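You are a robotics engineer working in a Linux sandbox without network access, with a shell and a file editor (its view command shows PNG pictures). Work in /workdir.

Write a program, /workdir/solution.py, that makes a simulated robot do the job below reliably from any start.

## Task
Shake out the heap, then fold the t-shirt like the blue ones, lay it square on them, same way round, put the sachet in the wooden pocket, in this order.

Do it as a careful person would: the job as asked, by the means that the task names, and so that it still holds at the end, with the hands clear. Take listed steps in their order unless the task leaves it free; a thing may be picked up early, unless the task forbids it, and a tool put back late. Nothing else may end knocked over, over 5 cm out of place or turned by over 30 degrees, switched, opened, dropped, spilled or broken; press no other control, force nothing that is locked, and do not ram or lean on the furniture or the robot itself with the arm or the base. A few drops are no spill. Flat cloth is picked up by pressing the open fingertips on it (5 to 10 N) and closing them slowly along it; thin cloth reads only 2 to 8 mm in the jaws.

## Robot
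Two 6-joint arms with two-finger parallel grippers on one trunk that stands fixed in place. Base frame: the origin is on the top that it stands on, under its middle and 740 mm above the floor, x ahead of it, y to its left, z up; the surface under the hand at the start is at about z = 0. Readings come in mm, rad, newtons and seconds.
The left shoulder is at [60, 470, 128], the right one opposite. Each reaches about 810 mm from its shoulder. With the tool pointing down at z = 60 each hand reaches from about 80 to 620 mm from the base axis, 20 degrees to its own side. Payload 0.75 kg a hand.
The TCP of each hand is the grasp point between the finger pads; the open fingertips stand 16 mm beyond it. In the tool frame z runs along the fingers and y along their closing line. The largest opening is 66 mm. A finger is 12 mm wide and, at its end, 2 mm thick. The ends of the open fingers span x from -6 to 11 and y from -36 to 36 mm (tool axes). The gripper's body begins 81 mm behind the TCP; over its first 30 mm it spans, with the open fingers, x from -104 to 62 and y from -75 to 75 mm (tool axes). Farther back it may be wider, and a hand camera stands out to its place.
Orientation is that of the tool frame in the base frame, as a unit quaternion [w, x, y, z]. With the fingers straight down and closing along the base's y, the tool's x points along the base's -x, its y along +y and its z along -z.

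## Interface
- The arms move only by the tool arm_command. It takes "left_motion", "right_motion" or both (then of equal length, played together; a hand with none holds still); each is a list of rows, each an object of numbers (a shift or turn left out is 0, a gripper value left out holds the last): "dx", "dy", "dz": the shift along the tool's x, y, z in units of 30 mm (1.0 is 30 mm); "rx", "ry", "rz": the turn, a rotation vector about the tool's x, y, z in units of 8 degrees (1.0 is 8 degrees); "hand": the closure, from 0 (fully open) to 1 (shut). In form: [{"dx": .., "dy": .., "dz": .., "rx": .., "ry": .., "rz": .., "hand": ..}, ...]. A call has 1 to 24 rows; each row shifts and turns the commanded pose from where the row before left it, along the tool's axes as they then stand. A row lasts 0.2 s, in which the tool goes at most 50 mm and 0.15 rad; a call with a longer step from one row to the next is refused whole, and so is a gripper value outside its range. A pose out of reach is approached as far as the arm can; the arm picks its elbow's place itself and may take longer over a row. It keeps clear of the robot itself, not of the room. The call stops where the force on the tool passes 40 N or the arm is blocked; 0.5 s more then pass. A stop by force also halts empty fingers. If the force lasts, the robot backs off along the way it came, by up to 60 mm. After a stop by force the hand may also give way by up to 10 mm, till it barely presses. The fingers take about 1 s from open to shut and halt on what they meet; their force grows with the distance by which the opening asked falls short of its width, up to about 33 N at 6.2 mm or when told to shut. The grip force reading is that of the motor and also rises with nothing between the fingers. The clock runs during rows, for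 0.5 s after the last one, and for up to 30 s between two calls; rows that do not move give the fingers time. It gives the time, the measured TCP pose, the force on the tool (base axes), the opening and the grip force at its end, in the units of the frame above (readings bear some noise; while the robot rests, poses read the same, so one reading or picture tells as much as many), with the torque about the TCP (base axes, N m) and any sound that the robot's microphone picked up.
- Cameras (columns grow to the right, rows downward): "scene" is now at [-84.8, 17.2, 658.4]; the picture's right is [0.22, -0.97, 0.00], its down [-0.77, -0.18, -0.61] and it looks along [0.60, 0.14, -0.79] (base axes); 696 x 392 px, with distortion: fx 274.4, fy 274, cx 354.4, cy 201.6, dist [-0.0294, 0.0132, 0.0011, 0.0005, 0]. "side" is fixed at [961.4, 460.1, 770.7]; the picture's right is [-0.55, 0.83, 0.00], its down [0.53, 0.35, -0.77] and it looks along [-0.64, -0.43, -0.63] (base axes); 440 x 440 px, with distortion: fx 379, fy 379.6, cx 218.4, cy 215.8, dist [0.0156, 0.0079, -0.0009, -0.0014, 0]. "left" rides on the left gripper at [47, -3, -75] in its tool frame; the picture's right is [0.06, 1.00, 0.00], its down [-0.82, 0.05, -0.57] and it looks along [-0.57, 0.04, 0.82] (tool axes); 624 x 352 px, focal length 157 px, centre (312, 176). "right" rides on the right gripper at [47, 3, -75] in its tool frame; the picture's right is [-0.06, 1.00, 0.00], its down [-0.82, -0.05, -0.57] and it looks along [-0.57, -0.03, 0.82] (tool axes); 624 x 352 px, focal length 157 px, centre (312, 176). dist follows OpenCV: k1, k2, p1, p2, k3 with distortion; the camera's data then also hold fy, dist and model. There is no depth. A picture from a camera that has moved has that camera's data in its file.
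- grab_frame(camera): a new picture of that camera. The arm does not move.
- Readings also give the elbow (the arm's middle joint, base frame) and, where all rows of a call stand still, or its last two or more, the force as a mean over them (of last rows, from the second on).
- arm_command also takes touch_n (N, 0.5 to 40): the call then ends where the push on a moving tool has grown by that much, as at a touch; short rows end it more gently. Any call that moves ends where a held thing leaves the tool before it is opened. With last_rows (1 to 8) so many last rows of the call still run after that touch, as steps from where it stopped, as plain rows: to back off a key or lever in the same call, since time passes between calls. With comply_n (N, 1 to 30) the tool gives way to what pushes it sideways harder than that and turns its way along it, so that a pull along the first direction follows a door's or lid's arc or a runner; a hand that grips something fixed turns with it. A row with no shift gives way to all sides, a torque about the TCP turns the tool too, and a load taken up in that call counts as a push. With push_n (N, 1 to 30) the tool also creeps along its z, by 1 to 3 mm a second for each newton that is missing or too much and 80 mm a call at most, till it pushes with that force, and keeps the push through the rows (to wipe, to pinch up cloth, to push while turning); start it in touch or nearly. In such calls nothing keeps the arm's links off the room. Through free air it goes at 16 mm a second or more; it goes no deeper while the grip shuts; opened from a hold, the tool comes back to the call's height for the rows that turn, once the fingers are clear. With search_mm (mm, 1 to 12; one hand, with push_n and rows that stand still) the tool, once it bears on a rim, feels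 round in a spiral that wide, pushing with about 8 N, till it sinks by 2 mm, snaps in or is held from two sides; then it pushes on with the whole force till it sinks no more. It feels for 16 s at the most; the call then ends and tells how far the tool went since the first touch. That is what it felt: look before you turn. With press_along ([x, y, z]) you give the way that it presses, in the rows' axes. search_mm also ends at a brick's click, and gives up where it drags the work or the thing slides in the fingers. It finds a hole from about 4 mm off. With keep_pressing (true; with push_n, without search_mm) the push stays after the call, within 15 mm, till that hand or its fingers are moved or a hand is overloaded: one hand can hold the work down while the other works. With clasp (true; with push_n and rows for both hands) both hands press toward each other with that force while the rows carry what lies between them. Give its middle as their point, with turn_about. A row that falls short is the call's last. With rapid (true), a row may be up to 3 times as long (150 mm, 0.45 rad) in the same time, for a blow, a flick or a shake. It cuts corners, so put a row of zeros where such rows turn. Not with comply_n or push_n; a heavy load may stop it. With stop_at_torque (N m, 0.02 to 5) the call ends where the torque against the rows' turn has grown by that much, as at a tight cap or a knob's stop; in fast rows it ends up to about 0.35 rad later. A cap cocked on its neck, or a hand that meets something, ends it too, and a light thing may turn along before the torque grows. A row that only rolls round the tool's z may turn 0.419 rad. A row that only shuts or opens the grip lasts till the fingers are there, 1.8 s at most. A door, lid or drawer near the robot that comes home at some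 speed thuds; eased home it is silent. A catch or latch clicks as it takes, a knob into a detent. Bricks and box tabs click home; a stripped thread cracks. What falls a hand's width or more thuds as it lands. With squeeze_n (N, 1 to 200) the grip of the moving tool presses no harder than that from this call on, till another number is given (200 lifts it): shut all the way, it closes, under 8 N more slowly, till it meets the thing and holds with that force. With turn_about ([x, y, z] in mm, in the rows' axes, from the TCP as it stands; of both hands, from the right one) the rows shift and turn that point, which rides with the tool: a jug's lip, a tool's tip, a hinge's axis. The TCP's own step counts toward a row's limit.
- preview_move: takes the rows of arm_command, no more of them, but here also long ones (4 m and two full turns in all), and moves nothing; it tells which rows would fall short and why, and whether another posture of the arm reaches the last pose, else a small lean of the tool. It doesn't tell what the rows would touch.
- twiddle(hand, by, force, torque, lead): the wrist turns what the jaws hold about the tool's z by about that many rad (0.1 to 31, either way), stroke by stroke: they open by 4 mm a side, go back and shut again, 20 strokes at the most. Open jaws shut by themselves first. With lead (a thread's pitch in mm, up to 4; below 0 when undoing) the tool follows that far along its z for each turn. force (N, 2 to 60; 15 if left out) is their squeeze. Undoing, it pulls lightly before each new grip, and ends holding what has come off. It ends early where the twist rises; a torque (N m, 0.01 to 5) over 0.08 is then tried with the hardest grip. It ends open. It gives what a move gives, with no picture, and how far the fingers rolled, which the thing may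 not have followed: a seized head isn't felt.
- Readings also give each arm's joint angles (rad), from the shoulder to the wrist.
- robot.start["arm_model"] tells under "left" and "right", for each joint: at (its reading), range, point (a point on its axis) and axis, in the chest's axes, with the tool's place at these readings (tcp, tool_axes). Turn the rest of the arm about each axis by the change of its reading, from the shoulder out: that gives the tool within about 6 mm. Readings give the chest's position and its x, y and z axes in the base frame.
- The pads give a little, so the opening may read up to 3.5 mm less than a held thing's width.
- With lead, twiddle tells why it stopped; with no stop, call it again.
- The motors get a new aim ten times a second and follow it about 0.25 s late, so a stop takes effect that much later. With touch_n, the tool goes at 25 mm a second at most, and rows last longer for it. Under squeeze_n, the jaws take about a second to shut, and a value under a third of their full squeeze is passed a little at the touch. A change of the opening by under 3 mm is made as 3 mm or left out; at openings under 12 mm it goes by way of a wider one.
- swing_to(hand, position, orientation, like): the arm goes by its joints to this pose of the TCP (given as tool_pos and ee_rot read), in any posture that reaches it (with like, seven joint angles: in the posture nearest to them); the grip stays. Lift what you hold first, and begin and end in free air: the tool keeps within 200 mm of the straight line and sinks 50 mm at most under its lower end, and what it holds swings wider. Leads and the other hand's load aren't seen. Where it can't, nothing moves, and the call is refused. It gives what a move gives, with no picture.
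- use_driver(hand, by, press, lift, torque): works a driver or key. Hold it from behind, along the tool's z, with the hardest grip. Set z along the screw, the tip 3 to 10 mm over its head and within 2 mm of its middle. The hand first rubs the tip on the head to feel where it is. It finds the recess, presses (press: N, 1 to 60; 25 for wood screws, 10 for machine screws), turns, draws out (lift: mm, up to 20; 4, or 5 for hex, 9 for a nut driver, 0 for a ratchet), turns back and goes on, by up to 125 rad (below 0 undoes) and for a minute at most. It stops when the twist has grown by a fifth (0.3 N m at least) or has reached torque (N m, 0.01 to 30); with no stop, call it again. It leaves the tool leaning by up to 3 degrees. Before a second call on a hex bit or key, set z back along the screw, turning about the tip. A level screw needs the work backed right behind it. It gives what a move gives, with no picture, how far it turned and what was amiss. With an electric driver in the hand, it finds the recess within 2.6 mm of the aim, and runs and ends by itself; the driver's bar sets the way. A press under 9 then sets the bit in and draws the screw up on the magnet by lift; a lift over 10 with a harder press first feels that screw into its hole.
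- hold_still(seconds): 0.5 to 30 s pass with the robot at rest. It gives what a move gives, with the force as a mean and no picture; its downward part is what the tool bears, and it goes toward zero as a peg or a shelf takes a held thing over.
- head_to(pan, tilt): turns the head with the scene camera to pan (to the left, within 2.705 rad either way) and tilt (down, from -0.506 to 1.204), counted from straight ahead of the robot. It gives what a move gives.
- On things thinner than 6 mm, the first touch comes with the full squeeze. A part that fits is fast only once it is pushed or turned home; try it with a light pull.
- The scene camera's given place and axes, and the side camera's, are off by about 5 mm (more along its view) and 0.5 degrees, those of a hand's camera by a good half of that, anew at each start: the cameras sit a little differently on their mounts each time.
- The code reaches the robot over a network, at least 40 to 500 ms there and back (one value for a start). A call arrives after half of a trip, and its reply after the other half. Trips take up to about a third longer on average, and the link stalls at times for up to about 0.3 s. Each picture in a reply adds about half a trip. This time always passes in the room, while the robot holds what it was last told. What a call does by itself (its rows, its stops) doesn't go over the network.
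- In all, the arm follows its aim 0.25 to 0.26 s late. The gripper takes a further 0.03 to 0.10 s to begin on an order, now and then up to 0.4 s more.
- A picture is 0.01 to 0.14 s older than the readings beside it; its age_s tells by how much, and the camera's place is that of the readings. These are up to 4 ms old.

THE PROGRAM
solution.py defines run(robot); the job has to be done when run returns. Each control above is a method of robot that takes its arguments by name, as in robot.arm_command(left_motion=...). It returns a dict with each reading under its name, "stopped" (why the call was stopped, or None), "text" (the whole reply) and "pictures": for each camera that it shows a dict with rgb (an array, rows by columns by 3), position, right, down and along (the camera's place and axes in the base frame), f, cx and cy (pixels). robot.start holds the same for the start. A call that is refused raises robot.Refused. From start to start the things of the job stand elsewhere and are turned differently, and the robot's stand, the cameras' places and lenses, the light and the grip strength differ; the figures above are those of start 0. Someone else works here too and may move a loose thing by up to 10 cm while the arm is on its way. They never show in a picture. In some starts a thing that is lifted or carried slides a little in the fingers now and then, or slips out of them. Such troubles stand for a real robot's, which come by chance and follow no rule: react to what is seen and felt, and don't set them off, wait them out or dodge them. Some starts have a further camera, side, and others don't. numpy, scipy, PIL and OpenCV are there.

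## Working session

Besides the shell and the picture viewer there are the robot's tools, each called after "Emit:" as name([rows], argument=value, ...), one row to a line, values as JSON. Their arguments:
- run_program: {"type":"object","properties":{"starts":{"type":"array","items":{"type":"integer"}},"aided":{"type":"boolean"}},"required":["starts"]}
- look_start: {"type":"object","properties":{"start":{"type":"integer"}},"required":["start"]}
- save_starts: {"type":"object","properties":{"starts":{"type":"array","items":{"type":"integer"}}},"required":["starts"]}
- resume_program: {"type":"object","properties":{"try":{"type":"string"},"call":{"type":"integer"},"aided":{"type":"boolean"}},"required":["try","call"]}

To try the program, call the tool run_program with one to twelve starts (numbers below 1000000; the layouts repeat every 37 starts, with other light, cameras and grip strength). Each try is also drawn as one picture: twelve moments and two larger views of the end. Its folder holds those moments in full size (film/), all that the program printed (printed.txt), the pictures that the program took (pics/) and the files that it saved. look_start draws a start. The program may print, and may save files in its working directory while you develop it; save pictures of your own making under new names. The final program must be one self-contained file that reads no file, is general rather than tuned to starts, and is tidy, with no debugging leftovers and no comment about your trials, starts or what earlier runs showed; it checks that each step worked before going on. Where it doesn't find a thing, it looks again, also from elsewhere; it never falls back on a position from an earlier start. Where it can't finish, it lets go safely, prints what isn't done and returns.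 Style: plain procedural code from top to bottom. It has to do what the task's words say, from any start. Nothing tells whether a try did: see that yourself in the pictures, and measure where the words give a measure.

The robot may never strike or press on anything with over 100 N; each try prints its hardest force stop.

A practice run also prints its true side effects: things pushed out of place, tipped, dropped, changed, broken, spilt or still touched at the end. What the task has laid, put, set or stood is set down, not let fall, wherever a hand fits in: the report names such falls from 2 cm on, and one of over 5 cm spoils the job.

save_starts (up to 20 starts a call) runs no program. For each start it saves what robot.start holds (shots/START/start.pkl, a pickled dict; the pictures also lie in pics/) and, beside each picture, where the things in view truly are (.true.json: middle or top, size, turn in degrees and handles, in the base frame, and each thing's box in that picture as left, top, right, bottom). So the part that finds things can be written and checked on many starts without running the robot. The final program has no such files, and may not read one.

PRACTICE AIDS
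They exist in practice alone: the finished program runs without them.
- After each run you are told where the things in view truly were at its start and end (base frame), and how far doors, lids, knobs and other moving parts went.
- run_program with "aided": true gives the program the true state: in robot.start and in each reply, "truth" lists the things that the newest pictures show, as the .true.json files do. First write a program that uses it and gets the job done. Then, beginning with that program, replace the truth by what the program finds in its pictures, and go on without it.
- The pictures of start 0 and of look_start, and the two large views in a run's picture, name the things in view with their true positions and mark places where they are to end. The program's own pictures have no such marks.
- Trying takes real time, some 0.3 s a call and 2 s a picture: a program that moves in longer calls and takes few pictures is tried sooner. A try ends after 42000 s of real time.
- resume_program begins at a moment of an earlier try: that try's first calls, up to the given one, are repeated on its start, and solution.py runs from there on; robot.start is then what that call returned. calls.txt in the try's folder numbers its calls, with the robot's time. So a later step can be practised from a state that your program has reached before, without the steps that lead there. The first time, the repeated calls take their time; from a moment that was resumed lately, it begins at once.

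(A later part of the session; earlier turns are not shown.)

```bash
cd /workdir; mkdir -p dev view; cat > dev/overview.py <<'E'
import pickle, json, numpy as np, cv2
ims=[]
for s in range(37):
    d=pickle.load(open(f'shots/{s}/start.pkl','rb'))
    t=json.load(open(f'shots/{s}/pics/000_scene.true.json'))['things']
    print(s, list(d['pictures'].keys()), np.round(d['pictures']['scene']['position']), d['head pan, tilt'], d['arm_model']['left']['point'][1], d['chest position'])
    for x in t:
        print('    ',x['name'], x.get('centre',x.get('top')), x.get('size'), x.get('yaw'), x.get('lies_open',''), x.get('top_z',''), x.get('neck',''), x.get('own_corners',''))
    im=d['pictures']['scene']['rgb'][:,:,::-1].copy()
    cv2.putText(im,str(s),(10,30),0,1,(0,0,255),2)
    ims.append(im)
for k in range(0,37,9):
    g=ims[k:k+9]
    while len(g)<9: g.append(np.zeros_like(ims[0]))
    cv2.imwrite(f'view/ov{k//9}.png',np.vstack([np.hstack(g[i*3:i*3+3]) for i in range(3)]))
E
python3 dev/overview.py
```

```text
0 ['scene', 'right', 'left', 'side'] [-85.  17. 658.] [0.225, 0.911] [60.0, 470.0, 0.0] [-0.0, -0.1, 128.0]
     yellow t-shirt [409.0, 130.0, 32.0] None None 0.21 111.0 [333.0, 171.0, 5.0] [[487.0, 116.0, 1.0], [415.0, 125.0, 1.0], [383.0, 237.0, 1.0], [445.0, 42.0, 1.0]]
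     sachet [519.0, -330.0, 11.0] [64.0, 42.0, 22.0] -72.0    
     wooden pocket [304.0, 418.0, 8.0] [116.0, 68.0] 77.0    
     folded blue t-shirt [477.0, 376.0, 39.0] [189.0, 229.0, 21.0] 78.0    
     linen board [430.0, 389.0, 13.0] [230.0, 340.0, 26.0] 77.0    
     folded blue t-shirt [477.0, 386.0, 18.0] [189.0, 229.0, 21.0] 77.0    
1 ['scene', 'right', 'left', 'side'] [-89. -14. 653.] [-0.197, 0.981] [60.0, 470.0, 0.0] [0.1, 0.0, 127.9]
     yellow t-shirt [370.0, 87.0, 32.0] None None 0.21 111.0 [289.0, 119.0, 5.0] [[449.0, 83.0, 1.0], [376.0, 83.0, 1.0], [332.0, 191.0, 1.0], [416.0, 5.0, 1.0]]
     sachet [429.0, -423.0, 11.0] [64.0, 42.0, 22.0] 106.0    
     wooden pocket [261.0, 388.0, 8.0] [116.0, 68.0] 86.0    
     folded blue t-shirt [438.0, 372.0, 39.0] [189.0, 229.0, 21.0] 86.0    
     linen board [390.0, 378.0, 13.0] [230.0, 340.0, 26.0] 86.0    
     folded blue t-shirt [437.0, 380.0, 18.0] [189.0, 229.0, 21.0] 85.0    
2 ['scene', 'right', 'left', 'side'] [-90.   5. 651.] [0.075, 1.018] [60.0, 470.0, 0.0] [-0.0, 0.0, 128.1]
     yellow t-shirt [276.0, 66.0, 32.0] None None 0.21 111.0 [190.0, 79.0, 5.0] [[354.0, 81.0, 1.0], [283.0, 64.0, 1.0], [215.0, 158.0, 1.0], [340.0, -3.0, 1.0]]
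     sachet [402.0, -389.0, 11.0] [64.0, 42.0, 22.0] -117.0    
     wooden pocket [234.0, 398.0, 8.0] [116.0, 68.0] 83.0    
     folded blue t-shirt [410.0, 374.0, 39.0] [189.0, 229.0, 21.0] 84.0    
     linen board [362.0, 382.0, 13.0] [230.0, 340.0, 26.0] 83.0    
     folded blue t-shirt [409.0, 384.0, 18.0] [189.0, 229.0, 21.0] 83.0    
3 ['scene', 'right', 'left', 'side'] [-78.  13. 668.] [0.159, 0.794] [60.0, 470.0, 0.0] [-0.1, 0.1, 127.9]
     yellow t-shirt [445.0, -11.0, 32.0] None None 0.2 111.0 [361.0, 9.0, 5.0] [[524.0, -4.0, 1.0], [452.0, -15.0, 1.0], [393.0, 86.0, 1.0], [503.0, -86.0, 1.0]]
     sachet [458.0, -435.0, 11.0] [64.0, 42.0, 22.0] 1.0    
     wooden pocket [272.0, 281.0, 8.0] [116.0, 68.0] 101.0    
     folded blue t-shirt [446.0, 313.0, 39.0] [189.0, 229.0, 21.0] 102.0    
     linen board [398.0, 306.0, 13.0] [230.0, 340.0, 26.0] 101.0    
     folded blue t-shirt [442.0, 312.0, 18.0] [189.0, 229.0, 21.0] 101.0    
4 ['scene', 'right', 'left', 'side'] [-96.  -9. 645.] [-0.141, 1.101] [60.0, 470.0, 0.0] [-0.0, 0.1, 128.1]
     yellow t-shirt [271.0, 15.0, 32.0] None None 0.2 111.0 [185.0, 1.0, 5.0] [[341.0, 52.0, 1.0], [279.0, 15.0, 1.0], [185.0, 84.0, 1.0], [353.0, -32.0, 1.0]]
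     sachet [401.0, -437.0, 11.0] [64.0, 42.0, 22.0] -6.0    
     wooden pocket [261.0, 345.0, 8.0] [116.0, 68.0] 86.0    
     folded blue t-shirt [438.0, 328.0, 39.0] [189.0, 229.0, 21.0] 86.0    
     linen board [390.0, 335.0, 13.0] [230.0, 340.0, 26.0] 86.0    
     folded blue t-shirt [437.0, 337.0, 18.0] [189.0, 229.0, 21.0] 85.0    
5 ['scene', 'right', 'left', 'side'] [-79. -12. 666.] [-0.143, 0.819] [60.0, 470.0, 0.0] [-0.1, 0.1, 128.0]
     yellow t-shirt [465.0, 34.0, 32.0] None None 0.2 111.0 [378.0, 33.0, 5.0] [[540.0, 60.0, 1.0], [472.0, 33.0, 1.0], [390.0, 116.0, 1.0], [538.0, -25.0, 1.0]]
     sachet [524.0, -381.0, 11.0] [64.0, 42.0, 22.0] -3.0    
     wooden pocket [395.0, 301.0, 8.0] [116.0, 68.0] 102.0    
     linen board [521.0, 327.0, 13.0] [230.0, 340.0, 26.0] 102.0    
     folded blue t-shirt [569.0, 334.0, 39.0] [189.0, 229.0, 21.0] 102.0    
     folded blue t-shirt [565.0, 333.0, 18.0] [189.0, 229.0, 21.0] 101.0    
6 ['scene', 'right', 'left', 'side'] [-91.  10. 649.] [0.138, 1.035] [60.0, 470.0, 0.0] [-0.1, 0.1, 127.8]
     yellow t-shirt [288.0, 29.0, 32.0] None None 0.2 111.0 [201.0, 28.0, 5.0] [[363.0, 55.0, 1.0], [295.0, 28.0, 1.0], [213.0, 111.0, 1.0], [361.0, -30.0, 1.0]]
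     sachet [334.0, -414.0, 11.0] [64.0, 42.0, 22.0] -19.0    
     wooden pocket [212.0, 323.0, 8.0] [116.0, 68.0] 94.0    
     folded blue t-shirt [389.0, 333.0, 39.0] [189.0, 229.0, 21.0] 95.0    
     linen board [340.0, 332.0, 13.0] [230.0, 340.0, 26.0] 94.0    
     folded blue t-shirt [384.0, 334.0, 18.0] [189.0, 229.0, 21.0] 93.0    
7 ['scene', 'right', 'left', 'side'] [-77.  15. 670.] [0.183, 0.775] [60.0, 470.0, 0.0] [-0.0, 0.1, 127.9]
     yellow t-shirt [367.0, 73.0, 32.0] None None 0.2 111.0 [281.0, 85.0, 5.0] [[445.0, 89.0, 1.0], [374.0, 71.0, 1.0], [305.0, 164.0, 1.0], [432.0, 5.0, 1.0]]
     sachet [453.0, -377.0, 11.0] [64.0, 42.0, 22.0] 9.0    
     wooden pocket [320.0, 319.0, 8.0] [116.0, 68.0] 102.0    
     linen board [446.0, 345.0, 13.0] [230.0, 340.0, 26.0] 102.0    
     folded blue t-shirt [494.0, 353.0, 39.0] [189.0, 229.0, 21.0] 102.0    
     folded blue t-shirt [490.0, 351.0, 18.0] [189.0, 229.0, 21.0] 101.0    
8 ['scene', 'right', 'left', 'side'] [-77.  13. 669.] [0.15, 0.78] [60.0, 470.0, 0.0] [0.1, -0.0, 128.0]
     yellow t-shirt [403.0, 128.0, 32.0] None None 0.2 111.0 [321.0, 155.0, 5.0] [[483.0, 128.0, 1.0], [410.0, 124.0, 1.0], [360.0, 229.0, 1.0], [454.0, 48.0, 1.0]]
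     sachet [525.0, -378.0, 11.0] [64.0, 42.0, 22.0] -160.0    
     wooden pocket [347.0, 401.0, 8.0] [116.0, 68.0] 97.0    
     linen board [475.0, 417.0, 13.0] [230.0, 340.0, 26.0] 97.0    
     folded blue t-shirt [524.0, 421.0, 39.0] [189.0, 229.0, 21.0] 98.0    
     folded blue t-shirt [519.0, 420.0, 18.0] [189.0, 229.0, 21.0] 96.0    
9 ['scene', 'right', 'left', 'side'] [-78.  27. 674.] [0.314, 0.726] [60.0, 470.0, 0.0] [0.1, -0.2, 128.0]
     yellow t-shirt [424.0, 155.0, 32.0] None None 0.21 111.0 [337.0, 158.0, 5.0] [[500.0, 178.0, 1.0], [432.0, 153.0, 1.0], [353.0, 240.0, 1.0], [495.0, 93.0, 1.0]]
     sachet [429.0, -315.0, 11.0] [64.0, 42.0, 22.0] 131.0    
     wooden pocket [252.0, 461.0, 8.0] [116.0, 68.0] 90.0    
     folded blue t-shirt [430.0, 458.0, 39.0] [189.0, 229.0, 21.0] 91.0    
     linen board [381.0, 461.0, 13.0] [230.0, 340.0, 26.0] 90.0    
     folded blue t-shirt [428.0, 463.0, 18.0] [189.0, 229.0, 21.0] 89.0    
10 ['scene', 'right', 'left', 'side'] [-79.  24. 669.] [0.284, 0.782] [60.0, 470.0, 0.0] [-0.2, 0.2, 127.7]
     yellow t-shirt [489.0, 73.0, 32.0] None None 0.2 111.0 [402.0, 81.0, 5.0] [[566.0, 91.0, 1.0], [496.0, 71.0, 1.0], [423.0, 162.0, 1.0], [556.0, 7.0, 1.0]]
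     sachet [498.0, -373.0, 11.0] [64.0, 42.0, 22.0] -15.0    
     wooden pocket [318.0, 344.0, 8.0] [116.0, 68.0] 100.0    
     linen board [445.0, 367.0, 13.0] [230.0, 340.0, 26.0] 100.0    
     folded blue t-shirt [493.0, 373.0, 39.0] [189.0, 229.0, 21.0] 101.0    
     folded blue t-shirt [489.0, 371.0, 18.0] [189.0, 229.0, 21.0] 100.0    
11 ['scene', 'right', 'left', 'side'] [-91.  -5. 649.] [-0.066, 1.042] [60.0, 470.0, 0.0] [0.1, 0.1, 127.8]
     yellow t-shirt [267.0, 68.0, 32.0] None None 0.2 111.0 [180.0, 77.0, 5.0] [[344.0, 86.0, 1.0], [274.0, 66.0, 1.0], [201.0, 157.0, 1.0], [334.0, 2.0, 1.0]]
     sachet [376.0, -385.0, 11.0] [64.0, 42.0, 22.0] 93.0    
     wooden pocket [221.0, 348.0, 8.0] [116.0, 68.0] 92.0    
     folded blue t-shirt [398.0, 350.0, 39.0] [189.0, 229.0, 21.0] 92.0    
     linen board [350.0, 351.0, 13.0] [230.0, 340.0, 26.0] 92.0    
     folded blue t-shirt [394.0, 354.0, 18.0] [189.0, 229.0, 21.0] 91.0    
12 ['scene', 'right', 'left', 'side'] [-86.   1. 654.] [0.019, 0.969] [60.0, 470.0, 0.0] [0.0, -0.1, 128.0]
     yellow t-shirt [335.0, -26.0, 32.0] None None 0.21 111.0 [249.0, -33.0, 5.0] [[408.0, 6.0, 1.0], [343.0, -27.0, 1.0], [255.0, 50.0, 1.0], [413.0, -79.0, 1.0]]
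     sachet [413.0, -434.0, 11.0] [64.0, 42.0, 22.0] 58.0    
     wooden pocket [223.0, 294.0, 8.0] [116.0, 68.0] 94.0    
     folded blue t-shirt [400.0, 304.0, 39.0] [189.0, 229.0, 21.0] 95.0    
     linen board [352.0, 303.0, 13.0] [230.0, 340.0, 26.0] 94.0    
     folded blue t-shirt [396.0, 306.0, 18.0] [189.0, 229.0, 21.0] 94.0    
13 ['scene', 'right', 'left', 'side'] [-78.  27. 674.] [0.314, 0.728] [60.0, 470.0, 0.0] [0.0, -0.1, 128.1]
     yellow t-shirt [457.0, 139.0, 32.0] None None 0.21 111.0 [374.0, 165.0, 5.0] [[536.0, 140.0, 1.0], [463.0, 135.0, 1.0], [412.0, 240.0, 1.0], [508.0, 60.0, 1.0]]
     sachet [540.0, -302.0, 11.0] [64.0, 42.0, 22.0] 8.0    
     wooden pocket [350.0, 432.0, 8.0] [116.0, 68.0] 92.0    
     linen board [479.0, 438.0, 13.0] [230.0, 340.0, 26.0] 92.0    
     folded blue t-shirt [527.0, 437.0, 39.0] [189.0, 229.0, 21.0] 93.0    
     folded blue t-shirt [523.0, 440.0, 18.0] [189.0, 229.0, 21.0] 92.0    
14 ['scene', 'right', 'left', 'side'] [-82. -18. 662.] [-0.225, 0.866] [60.0, 470.0, 0.0] [0.0, 0.0, 128.1]
     yellow t-shirt [418.0, -15.0, 32.0] None None 0.2 111.0 [332.0, -13.0, 5.0] [[494.0, 9.0, 1.0], [426.0, -17.0, 1.0], [347.0, 69.0, 1.0], [490.0, -76.0, 1.0]]
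     sachet [408.0, -456.0, 11.0] [64.0, 42.0, 22.0] 6.0    
     wooden pocket [265.0, 319.0, 8.0] [116.0, 68.0] 83.0    
     folded blue t-shirt [441.0, 296.0, 39.0] [189.0, 229.0, 21.0] 84.0    
     linen board [393.0, 304.0, 13.0] [230.0, 340.0, 26.0] 83.0    
     folded blue t-shirt [440.0, 306.0, 18.0] [189.0, 229.0, 21.0] 83.0    
15 ['scene', 'right', 'left', 'side'] [-83.  -4. 659.] [-0.047, 0.904] [60.0, 470.0, 0.0] [0.2, -0.1, 128.0]
     yellow t-shirt [313.0, 21.0, 32.0] None None 0.21 111.0 [235.0, 58.0, 5.0] [[392.0, 12.0, 1.0], [320.0, 17.0, 1.0], [282.0, 127.0, 1.0], [355.0, -64.0, 1.0]]
     sachet [446.0, -422.0, 11.0] [64.0, 42.0, 22.0] 89.0    
     wooden pocket [269.0, 350.0, 8.0] [116.0, 68.0] 84.0    
     folded blue t-shirt [446.0, 329.0, 39.0] [189.0, 229.0, 21.0] 85.0    
     linen board [398.0, 337.0, 13.0] [230.0, 340.0, 26.0] 84.0    
     folded blue t-shirt [444.0, 339.0, 18.0] [189.0, 229.0, 21.0] 84.0    
16 ['scene', 'right', 'left', 'side'] [-85.   7. 656.] [0.093, 0.944] [60.0, 470.0, 0.0] [0.0, 0.0, 128.2]
     yellow t-shirt [389.0, 2.0, 32.0] None None 0.21 111.0 [302.0, -1.0, 5.0] [[463.0, 30.0, 1.0], [396.0, 1.0, 1.0], [313.0, 82.0, 1.0], [464.0, -55.0, 1.0]]
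     sachet [420.0, -461.0, 11.0] [64.0, 42.0, 22.0] 85.0    
     wooden pocket [233.0, 292.0, 8.0] [116.0, 68.0] 100.0    
     folded blue t-shirt [408.0, 321.0, 39.0] [189.0, 229.0, 21.0] 101.0    
     linen board [359.0, 315.0, 13.0] [230.0, 340.0, 26.0] 100.0    
     folded blue t-shirt [403.0, 320.0, 18.0] [189.0, 229.0, 21.0] 100.0    
17 ['scene', 'right', 'left', 'side'] [-94.  -7. 647.] [-0.11, 1.072] [60.0, 470.0, 0.0] [0.1, 0.1, 128.0]
     yellow t-shirt [327.0, 45.0, 32.0] None None 0.21 111.0 [258.0, 97.0, 5.0] [[402.0, 19.0, 1.0], [332.0, 39.0, 1.0], [318.0, 155.0, 1.0], [348.0, -47.0, 1.0]]
     sachet [435.0, -394.0, 11.0] [64.0, 42.0, 22.0] 35.0    
     wooden pocket [259.0, 370.0, 8.0] [116.0, 68.0] 80.0    
     folded blue t-shirt [433.0, 337.0, 39.0] [189.0, 229.0, 21.0] 81.0    
     linen board [386.0, 348.0, 13.0] [230.0, 340.0, 26.0] 80.0    
     folded blue t-shirt [433.0, 348.0, 18.0] [189.0, 229.0, 21.0] 79.0    
18 ['scene', 'right', 'left', 'side'] [-76.   2. 668.] [0.019, 0.787] [60.0, 470.0, 0.0] [-0.0, -0.1, 128.0]
     yellow t-shirt [448.0, 146.0, 32.0] None None 0.21 111.0 [364.0, 167.0, 5.0] [[527.0, 152.0, 1.0], [455.0, 142.0, 1.0], [397.0, 243.0, 1.0], [504.0, 70.0, 1.0]]
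     sachet [521.0, -369.0, 11.0] [64.0, 42.0, 22.0] -62.0    
     wooden pocket [377.0, 396.0, 8.0] [116.0, 68.0] 85.0    
     linen board [506.0, 386.0, 13.0] [230.0, 340.0, 26.0] 85.0    
     folded blue t-shirt [554.0, 380.0, 39.0] [189.0, 229.0, 21.0] 86.0    
     folded blue t-shirt [552.0, 388.0, 18.0] [189.0, 229.0, 21.0] 85.0    
19 ['scene', 'right', 'left', 'side'] [-95. -13. 646.] [-0.192, 1.082] [60.0, 470.0, 0.0] [0.1, -0.1, 128.1]
     yellow t-shirt [435.0, 59.0, 32.0] None None 0.21 111.0 [355.0, 95.0, 5.0] [[513.0, 51.0, 1.0], [441.0, 55.0, 1.0], [402.0, 165.0, 1.0], [476.0, -25.0, 1.0]]
     sachet [473.0, -426.0, 11.0] [64.0, 42.0, 22.0] -128.0    
     wooden pocket [288.0, 363.0, 8.0] [116.0, 68.0] 82.0    
     folded blue t-shirt [463.0, 336.0, 39.0] [189.0, 229.0, 21.0] 83.0    
     linen board [415.0, 345.0, 13.0] [230.0, 340.0, 26.0] 82.0    
     folded blue t-shirt [462.0, 347.0, 18.0] [189.0, 229.0, 21.0] 81.0    
20 ['scene', 'right', 'left', 'side'] [-91.  23. 653.] [0.318, 0.988] [60.0, 470.0, 0.0] [-0.1, -0.1, 127.8]
     yellow t-shirt [466.0, 116.0, 32.0] None None 0.2 111.0 [379.0, 114.0, 5.0] [[540.0, 143.0, 1.0], [473.0, 115.0, 1.0], [391.0, 197.0, 1.0], [540.0, 58.0, 1.0]]
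     sachet [488.0, -344.0, 11.0] [64.0, 42.0, 22.0] 108.0    
     wooden pocket [342.0, 379.0, 8.0] [116.0, 68.0] 109.0    
     linen board [465.0, 420.0, 13.0] [230.0, 340.0, 26.0] 109.0    
     folded blue t-shirt [511.0, 433.0, 39.0] [189.0, 229.0, 21.0] 109.0    
     folded blue t-shirt [507.0, 435.0, 18.0] [189.0, 229.0, 21.0] 108.0    
21 ['scene', 'right', 'left', 'side'] [-78.  10. 666.] [0.12, 0.813] [60.0, 470.0, 0.0] [0.2, -0.0, 127.9]
     yellow t-shirt [336.0, 45.0, 32.0] None None 0.21 111.0 [253.0, 71.0, 5.0] [[415.0, 46.0, 1.0], [342.0, 41.0, 1.0], [290.0, 145.0, 1.0], [387.0, -34.0, 1.0]]
     sachet [361.0, -446.0, 11.0] [64.0, 42.0, 22.0] -25.0    
     wooden pocket [212.0, 385.0, 8.0] [116.0, 68.0] 70.0    
     folded blue t-shirt [378.0, 323.0, 39.0] [189.0, 229.0, 21.0] 71.0    
     folded blue t-shirt [380.0, 328.0, 18.0] [189.0, 229.0, 21.0] 70.0    
     linen board [333.0, 342.0, 13.0] [230.0, 340.0, 26.0] 70.0    
22 ['scene', 'right', 'left', 'side'] [-75. -12. 673.] [-0.143, 0.735] [60.0, 470.0, 0.0] [-0.1, -0.0, 127.9]
     yellow t-shirt [425.0, 73.0, 32.0] None None 0.2 111.0 [338.0, 77.0, 5.0] [[501.0, 95.0, 1.0], [432.0, 71.0, 1.0], [356.0, 159.0, 1.0], [495.0, 10.0, 1.0]]
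     sachet [461.0, -371.0, 11.0] [64.0, 42.0, 22.0] 63.0    
     wooden pocket [306.0, 363.0, 8.0] [116.0, 68.0] 101.0    
     linen board [432.0, 388.0, 13.0] [230.0, 340.0, 26.0] 101.0    
     folded blue t-shirt [480.0, 395.0, 39.0] [189.0, 229.0, 21.0] 102.0    
     folded blue t-shirt [476.0, 394.0, 18.0] [189.0, 229.0, 21.0] 101.0    
23 ['scene', 'right', 'left', 'side'] [-84.  -8. 654.] [-0.099, 0.948] [60.0, 470.0, 0.0] [0.1, 0.2, 128.1]
     yellow t-shirt [288.0, 72.0, 32.0] None None 0.21 111.0 [202.0, 88.0, 5.0] [[366.0, 84.0, 1.0], [295.0, 69.0, 1.0], [230.0, 166.0, 1.0], [349.0, 1.0, 1.0]]
     sachet [414.0, -360.0, 11.0] [64.0, 42.0, 22.0] -22.0    
     wooden pocket [233.0, 380.0, 8.0] [116.0, 68.0] 92.0    
     folded blue t-shirt [410.0, 385.0, 39.0] [189.0, 229.0, 21.0] 93.0    
     linen board [361.0, 385.0, 13.0] [230.0, 340.0, 26.0] 92.0    
     folded blue t-shirt [405.0, 388.0, 18.0] [189.0, 229.0, 21.0] 92.0    
24 ['scene', 'right', 'left', 'side'] [-96.   8. 645.] [0.126, 1.098] [60.0, 470.0, 0.0] [0.2, -0.1, 128.1]
     yellow t-shirt [260.0, 7.0, 32.0] None None 0.21 111.0 [180.0, 42.0, 5.0] [[339.0, 0.0, 1.0], [266.0, 3.0, 1.0], [225.0, 112.0, 1.0], [303.0, -77.0, 1.0]]
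     sachet [381.0, -456.0, 11.0] [64.0, 42.0, 22.0] 12.0    
     wooden pocket [213.0, 359.0, 8.0] [116.0, 68.0] 77.0    
     folded blue t-shirt [385.0, 318.0, 39.0] [189.0, 229.0, 21.0] 78.0    
     folded blue t-shirt [386.0, 327.0, 18.0] [189.0, 229.0, 21.0] 77.0    
     linen board [339.0, 331.0, 13.0] [230.0, 340.0, 26.0] 77.0    
25 ['scene', 'right', 'left', 'side'] [-89.  20. 654.] [0.278, 0.963] [60.0, 470.0, 0.0] [-0.1, -0.2, 127.9]
     yellow t-shirt [460.0, 151.0, 32.0] None None 0.2 111.0 [374.0, 164.0, 5.0] [[538.0, 164.0, 1.0], [467.0, 148.0, 1.0], [400.0, 243.0, 1.0], [523.0, 80.0, 1.0]]
     sachet [410.0, -287.0, 11.0] [64.0, 42.0, 22.0] -138.0    
     wooden pocket [262.0, 443.0, 8.0] [116.0, 68.0] 91.0    
     folded blue t-shirt [440.0, 445.0, 39.0] [189.0, 229.0, 21.0] 92.0    
     linen board [391.0, 446.0, 13.0] [230.0, 340.0, 26.0] 91.0    
     folded blue t-shirt [436.0, 448.0, 18.0] [189.0, 229.0, 21.0] 91.0    
26 ['scene', 'right', 'left', 'side'] [-87.  -8. 654.] [-0.113, 0.963] [60.0, 470.0, 0.0] [0.0, 0.0, 127.9]
     yellow t-shirt [380.0, -37.0, 32.0] None None 0.21 111.0 [299.0, -7.0, 5.0] [[459.0, -40.0, 1.0], [387.0, -41.0, 1.0], [340.0, 66.0, 1.0], [428.0, -119.0, 1.0]]
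     sachet [478.0, -470.0, 11.0] [64.0, 42.0, 22.0] 25.0    
     wooden pocket [343.0, 308.0, 8.0] [116.0, 68.0] 78.0    
     folded blue t-shirt [515.0, 268.0, 39.0] [189.0, 229.0, 21.0] 78.0    
     linen board [469.0, 281.0, 13.0] [230.0, 340.0, 26.0] 78.0    
     folded blue t-shirt [516.0, 277.0, 18.0] [189.0, 229.0, 21.0] 77.0    
27 ['scene', 'right', 'left', 'side'] [-73.   5. 675.] [0.056, 0.707] [60.0, 470.0, 0.0] [-0.0, -0.0, 128.1]
     yellow t-shirt [493.0, 126.0, 32.0] None None 0.2 111.0 [409.0, 144.0, 5.0] [[572.0, 134.0, 1.0], [500.0, 122.0, 1.0], [440.0, 222.0, 1.0], [552.0, 51.0, 1.0]]
     sachet [568.0, -315.0, 11.0] [64.0, 42.0, 22.0] 67.0    
     wooden pocket [378.0, 421.0, 8.0] [116.0, 68.0] 104.0    
     linen board [503.0, 453.0, 13.0] [230.0, 340.0, 26.0] 104.0    
     folded blue t-shirt [550.0, 462.0, 39.0] [189.0, 229.0, 21.0] 105.0    
     folded blue t-shirt [546.0, 461.0, 18.0] [189.0, 229.0, 21.0] 104.0    
28 ['scene', 'right', 'left', 'side'] [-80.  -2. 662.] [-0.021, 0.862] [60.0, 470.0, 0.0] [0.1, 0.0, 128.0]
     yellow t-shirt [531.0, 142.0, 32.0] None None 0.21 111.0 [445.0, 143.0, 5.0] [[607.0, 167.0, 1.0], [539.0, 141.0, 1.0], [458.0, 225.0, 1.0], [604.0, 82.0, 1.0]]
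     sachet [498.0, -326.0, 11.0] [64.0, 42.0, 22.0] 111.0    
     wooden pocket [359.0, 443.0, 8.0] [116.0, 68.0] 82.0    
     linen board [487.0, 424.0, 13.0] [230.0, 340.0, 26.0] 82.0    
     folded blue t-shirt [534.0, 415.0, 39.0] [189.0, 229.0, 21.0] 83.0    
     folded blue t-shirt [534.0, 426.0, 18.0] [189.0, 229.0, 21.0] 81.0    
29 ['scene', 'right', 'left', 'side'] [-78.  24. 672.] [0.284, 0.744] [60.0, 470.0, 0.0] [0.2, -0.1, 128.2]
     yellow t-shirt [393.0, 113.0, 32.0] None None 0.21 111.0 [325.0, 167.0, 5.0] [[467.0, 86.0, 1.0], [397.0, 107.0, 1.0], [386.0, 223.0, 1.0], [413.0, 20.0, 1.0]]
     sachet [474.0, -340.0, 11.0] [64.0, 42.0, 22.0] 41.0    
     wooden pocket [316.0, 431.0, 8.0] [116.0, 68.0] 88.0    
     linen board [444.0, 427.0, 13.0] [230.0, 340.0, 26.0] 88.0    
     folded blue t-shirt [493.0, 423.0, 39.0] [189.0, 229.0, 21.0] 89.0    
     folded blue t-shirt [491.0, 429.0, 18.0] [189.0, 229.0, 21.0] 88.0    
30 ['scene', 'right', 'left', 'side'] [-100.  -12.  642.] [-0.204, 1.141] [60.0, 470.0, 0.0] [0.1, -0.1, 127.9]
     yellow t-shirt [369.0, 153.0, 32.0] None None 0.2 111.0 [315.0, 221.0, 5.0] [[436.0, 110.0, 1.0], [372.0, 146.0, 1.0], [387.0, 262.0, 1.0], [368.0, 59.0, 1.0]]
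     sachet [60.0, -237.0, 11.0] [64.0, 42.0, 22.0] -68.0    
     wooden pocket [555.0, 432.0, 8.0] [116.0, 68.0] 34.0    
     folded blue t-shirt [652.0, 284.0, 39.0] [189.0, 229.0, 21.0] 35.0    
     linen board [627.0, 325.0, 13.0] [230.0, 340.0, 26.0] 34.0    
     folded blue t-shirt [660.0, 291.0, 18.0] [189.0, 229.0, 21.0] 33.0    
31 ['scene', 'right', 'left', 'side'] [-86.  13. 655.] [0.176, 0.949] [60.0, 470.0, 0.0] [-0.1, -0.0, 128.0]
     yellow t-shirt [377.0, 86.0, 32.0] None None 0.2 111.0 [301.0, 128.0, 5.0] [[455.0, 71.0, 1.0], [383.0, 81.0, 1.0], [352.0, 193.0, 1.0], [412.0, -2.0, 1.0]]
     sachet [420.0, -411.0, 11.0] [64.0, 42.0, 22.0] -29.0    
     wooden pocket [271.0, 379.0, 8.0] [116.0, 68.0] 87.0    
     folded blue t-shirt [448.0, 367.0, 39.0] [189.0, 229.0, 21.0] 88.0    
     linen board [400.0, 372.0, 13.0] [230.0, 340.0, 26.0] 87.0    
     folded blue t-shirt [446.0, 374.0, 18.0] [189.0, 229.0, 21.0] 86.0    
32 ['scene', 'right', 'left', 'side'] [-82.   6. 660.] [0.072, 0.888] [60.0, 470.0, 0.0] [0.0, 0.0, 128.1]
     yellow t-shirt [434.0, 15.0, 32.0] None None 0.21 111.0 [353.0, 47.0, 5.0] [[513.0, 11.0, 1.0], [440.0, 11.0, 1.0], [396.0, 119.0, 1.0], [480.0, -68.0, 1.0]]
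     sachet [429.0, -399.0, 11.0] [64.0, 42.0, 22.0] -73.0    
     wooden pocket [287.0, 387.0, 8.0] [116.0, 68.0] 89.0    
     folded blue t-shirt [464.0, 381.0, 39.0] [189.0, 229.0, 21.0] 89.0    
     linen board [416.0, 384.0, 13.0] [230.0, 340.0, 26.0] 89.0    
     folded blue t-shirt [463.0, 387.0, 18.0] [189.0, 229.0, 21.0] 88.0    
33 ['scene', 'right', 'left', 'side'] [-87.   2. 653.] [0.023, 0.984] [60.0, 470.0, 0.0] [0.1, -0.1, 128.1]
     yellow t-shirt [284.0, -21.0, 32.0] None None 0.2 111.0 [198.0, -21.0, 5.0] [[360.0, 4.0, 1.0], [292.0, -23.0, 1.0], [211.0, 62.0, 1.0], [357.0, -81.0, 1.0]]
     sachet [365.0, -472.0, 11.0] [64.0, 42.0, 22.0] 94.0    
     wooden pocket [217.0, 341.0, 8.0] [116.0, 68.0] 82.0    
     folded blue t-shirt [392.0, 313.0, 39.0] [189.0, 229.0, 21.0] 82.0    
     folded blue t-shirt [392.0, 324.0, 18.0] [189.0, 229.0, 21.0] 81.0    
     linen board [345.0, 322.0, 13.0] [230.0, 340.0, 26.0] 82.0    
34 ['scene', 'right', 'left', 'side'] [-77.   4. 667.] [0.049, 0.799] [60.0, 470.0, 0.0] [0.0, -0.1, 128.0]
     yellow t-shirt [404.0, 36.0, 32.0] None None 0.21 111.0 [317.0, 40.0, 5.0] [[480.0, 58.0, 1.0], [411.0, 34.0, 1.0], [334.0, 122.0, 1.0], [475.0, -27.0, 1.0]]
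     sachet [409.0, -435.0, 11.0] [64.0, 42.0, 22.0] 46.0    
     wooden pocket [230.0, 332.0, 8.0] [116.0, 68.0] 76.0    
     folded blue t-shirt [402.0, 288.0, 39.0] [189.0, 229.0, 21.0] 77.0    
     folded blue t-shirt [402.0, 297.0, 18.0] [189.0, 229.0, 21.0] 76.0    
     linen board [356.0, 302.0, 13.0] [230.0, 340.0, 26.0] 76.0    
35 ['scene', 'right', 'left', 'side'] [-98.   4. 643.] [0.07, 1.129] [60.0, 470.0, 0.0] [-0.1, 0.2, 127.9]
     yellow t-shirt [303.0, 134.0, 32.0] None None 0.21 111.0 [229.0, 179.0, 5.0] [[381.0, 116.0, 1.0], [309.0, 129.0, 1.0], [283.0, 242.0, 1.0], [335.0, 45.0, 1.0]]
     sachet [414.0, -302.0, 11.0] [64.0, 42.0, 22.0] 66.0    
     wooden pocket [232.0, 458.0, 8.0] [116.0, 68.0] 101.0    
     folded blue t-shirt [407.0, 490.0, 39.0] [189.0, 229.0, 21.0] 102.0    
     linen board [359.0, 483.0, 13.0] [230.0, 340.0, 26.0] 101.0    
     folded blue t-shirt [403.0, 489.0, 18.0] [189.0, 229.0, 21.0] 100.0    
36 ['scene', 'right', 'left', 'side'] [-92.   1. 648.] [0.009, 1.047] [60.0, 470.0, 0.0] [0.0, -0.0, 128.0]
     yellow t-shirt [266.0, -3.0, 32.0] None None 0.2 111.0 [179.0, -13.0, 5.0] [[338.0, 31.0, 1.0], [273.0, -4.0, 1.0], [183.0, 70.0, 1.0], [345.0, -54.0, 1.0]]
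     sachet [405.0, -459.0, 11.0] [64.0, 42.0, 22.0] -54.0    
     wooden pocket [251.0, 360.0, 8.0] [116.0, 68.0] 79.0    
     folded blue t-shirt [425.0, 324.0, 39.0] [189.0, 229.0, 21.0] 80.0    
     folded blue t-shirt [424.0, 335.0, 18.0] [189.0, 229.0, 21.0] 79.0    
     linen board [378.0, 336.0, 13.0] [230.0, 340.0, 26.0] 79.0    
```

View /workdir/view/ov0.png

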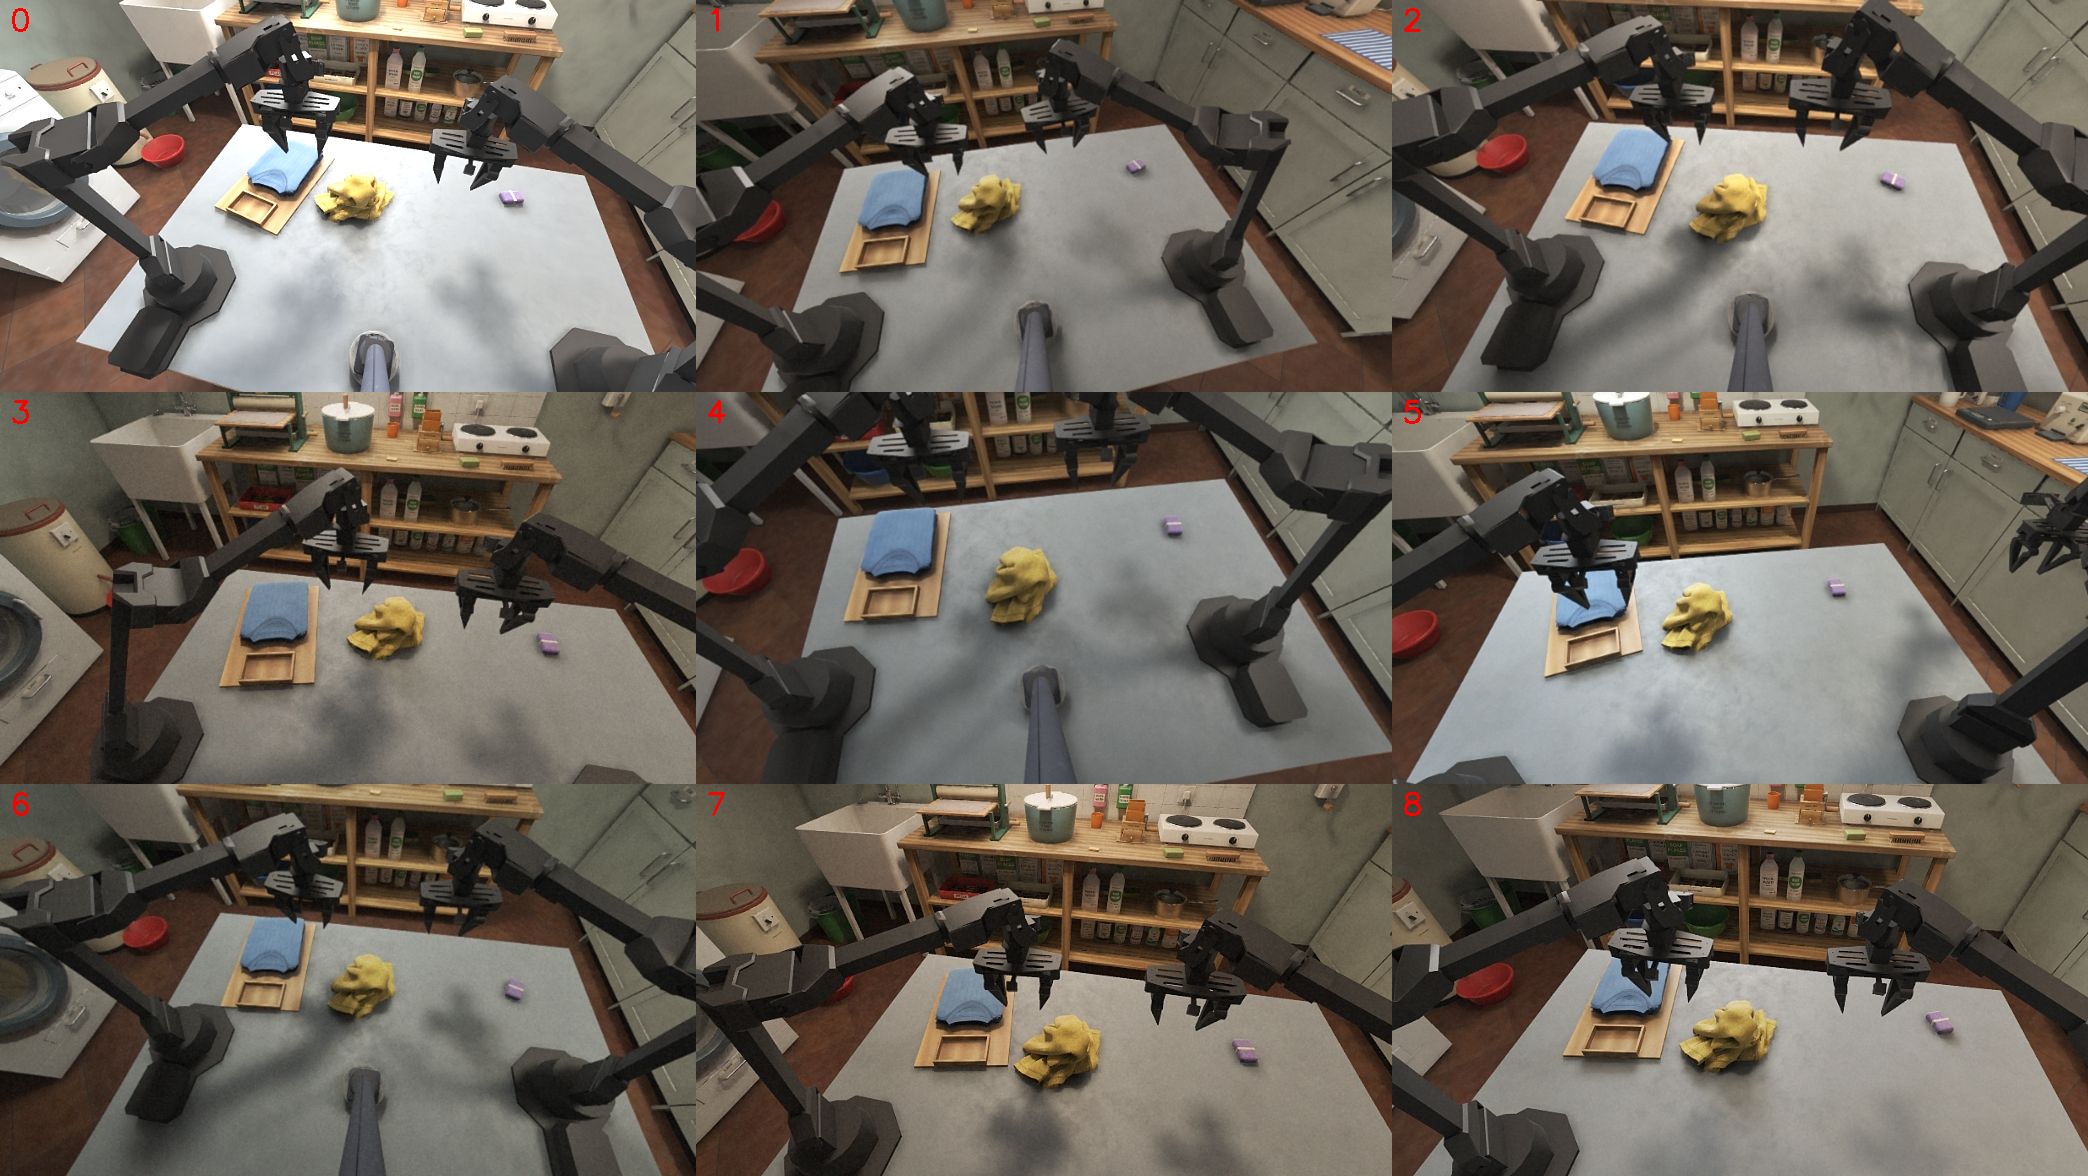

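View /workdir/view/ov3.png

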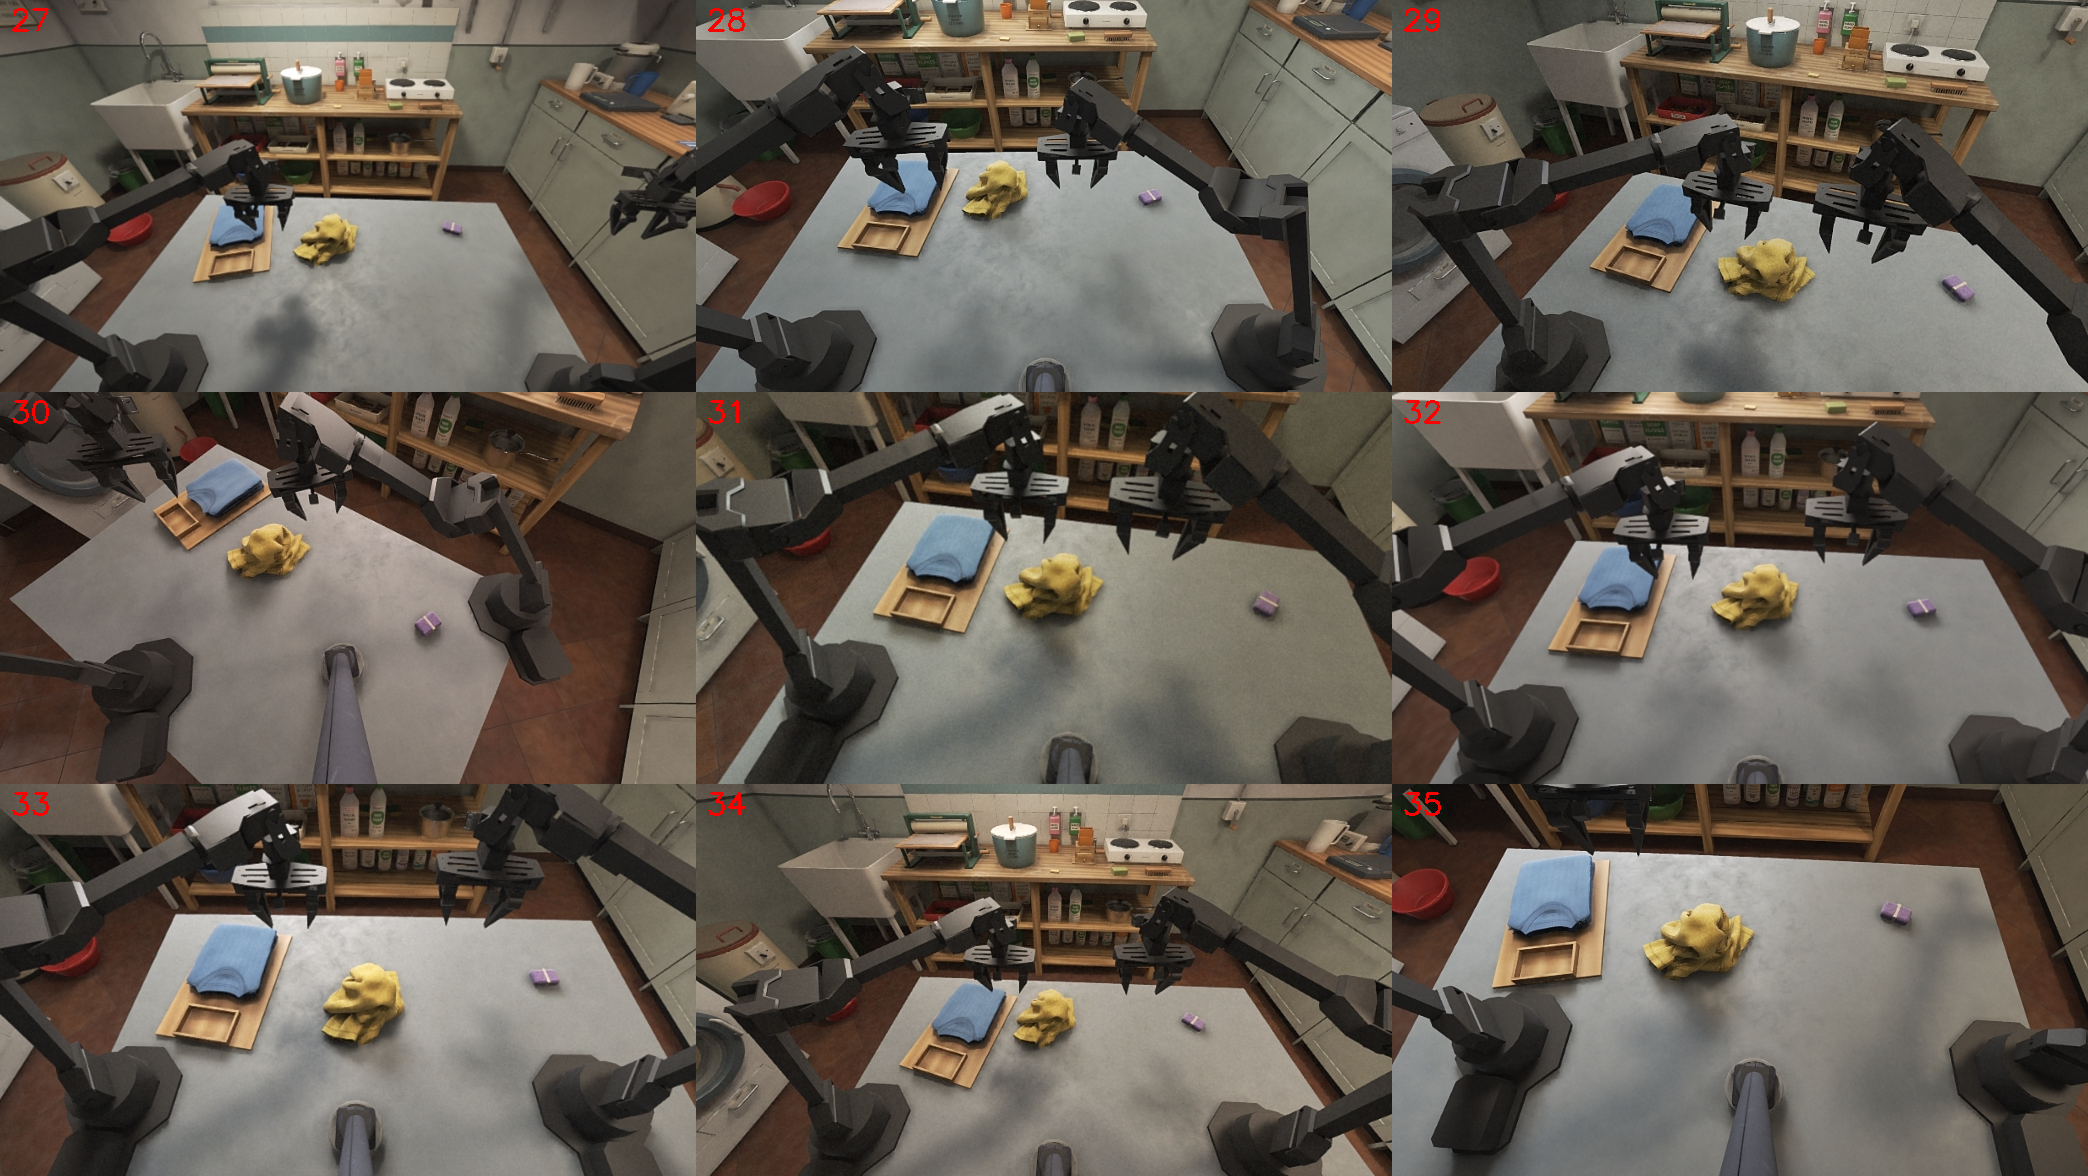

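```bash
cd /workdir; cat > dev/zoom.py <<'E'
import pickle, json, numpy as np, cv2
def crop(s,cam,name,pad=15,size=500):
    d=pickle.load(open(f'shots/{s}/start.pkl','rb'))
    t=json.load(open(f'shots/{s}/pics/000_{cam}.true.json'))['things']
    b=[x for x in t if x['name']==name][0]['box']
    im=d['pictures'][cam]['rgb'][:,:,::-1]
    cx,cy=(b[0]+b[2])/2,(b[1]+b[3])/2; r=max(b[2]-b[0],b[3]-b[1])/2+pad
    M=np.array([[size/(2*r),0,size/2-cx*size/(2*r)],[0,size/(2*r),size/2-cy*size/(2*r)]])
    return cv2.warpAffine(im,M,(size,size),flags=cv2.INTER_CUBIC)
a=[crop(35,'scene','yellow t-shirt'),crop(35,'side','yellow t-shirt'),crop(4,'left','yellow t-shirt'),crop(4,'right','yellow t-shirt')]
b=[crop(35,'scene','linen board'),crop(35,'side','linen board'),crop(4,'side','linen board'),crop(4,'side','yellow t-shirt')]
cv2.imwrite('view/z.png',np.vstack([np.hstack(a),np.hstack(b)]))
E
python3 dev/zoom.py
```

```text
(no output)
```

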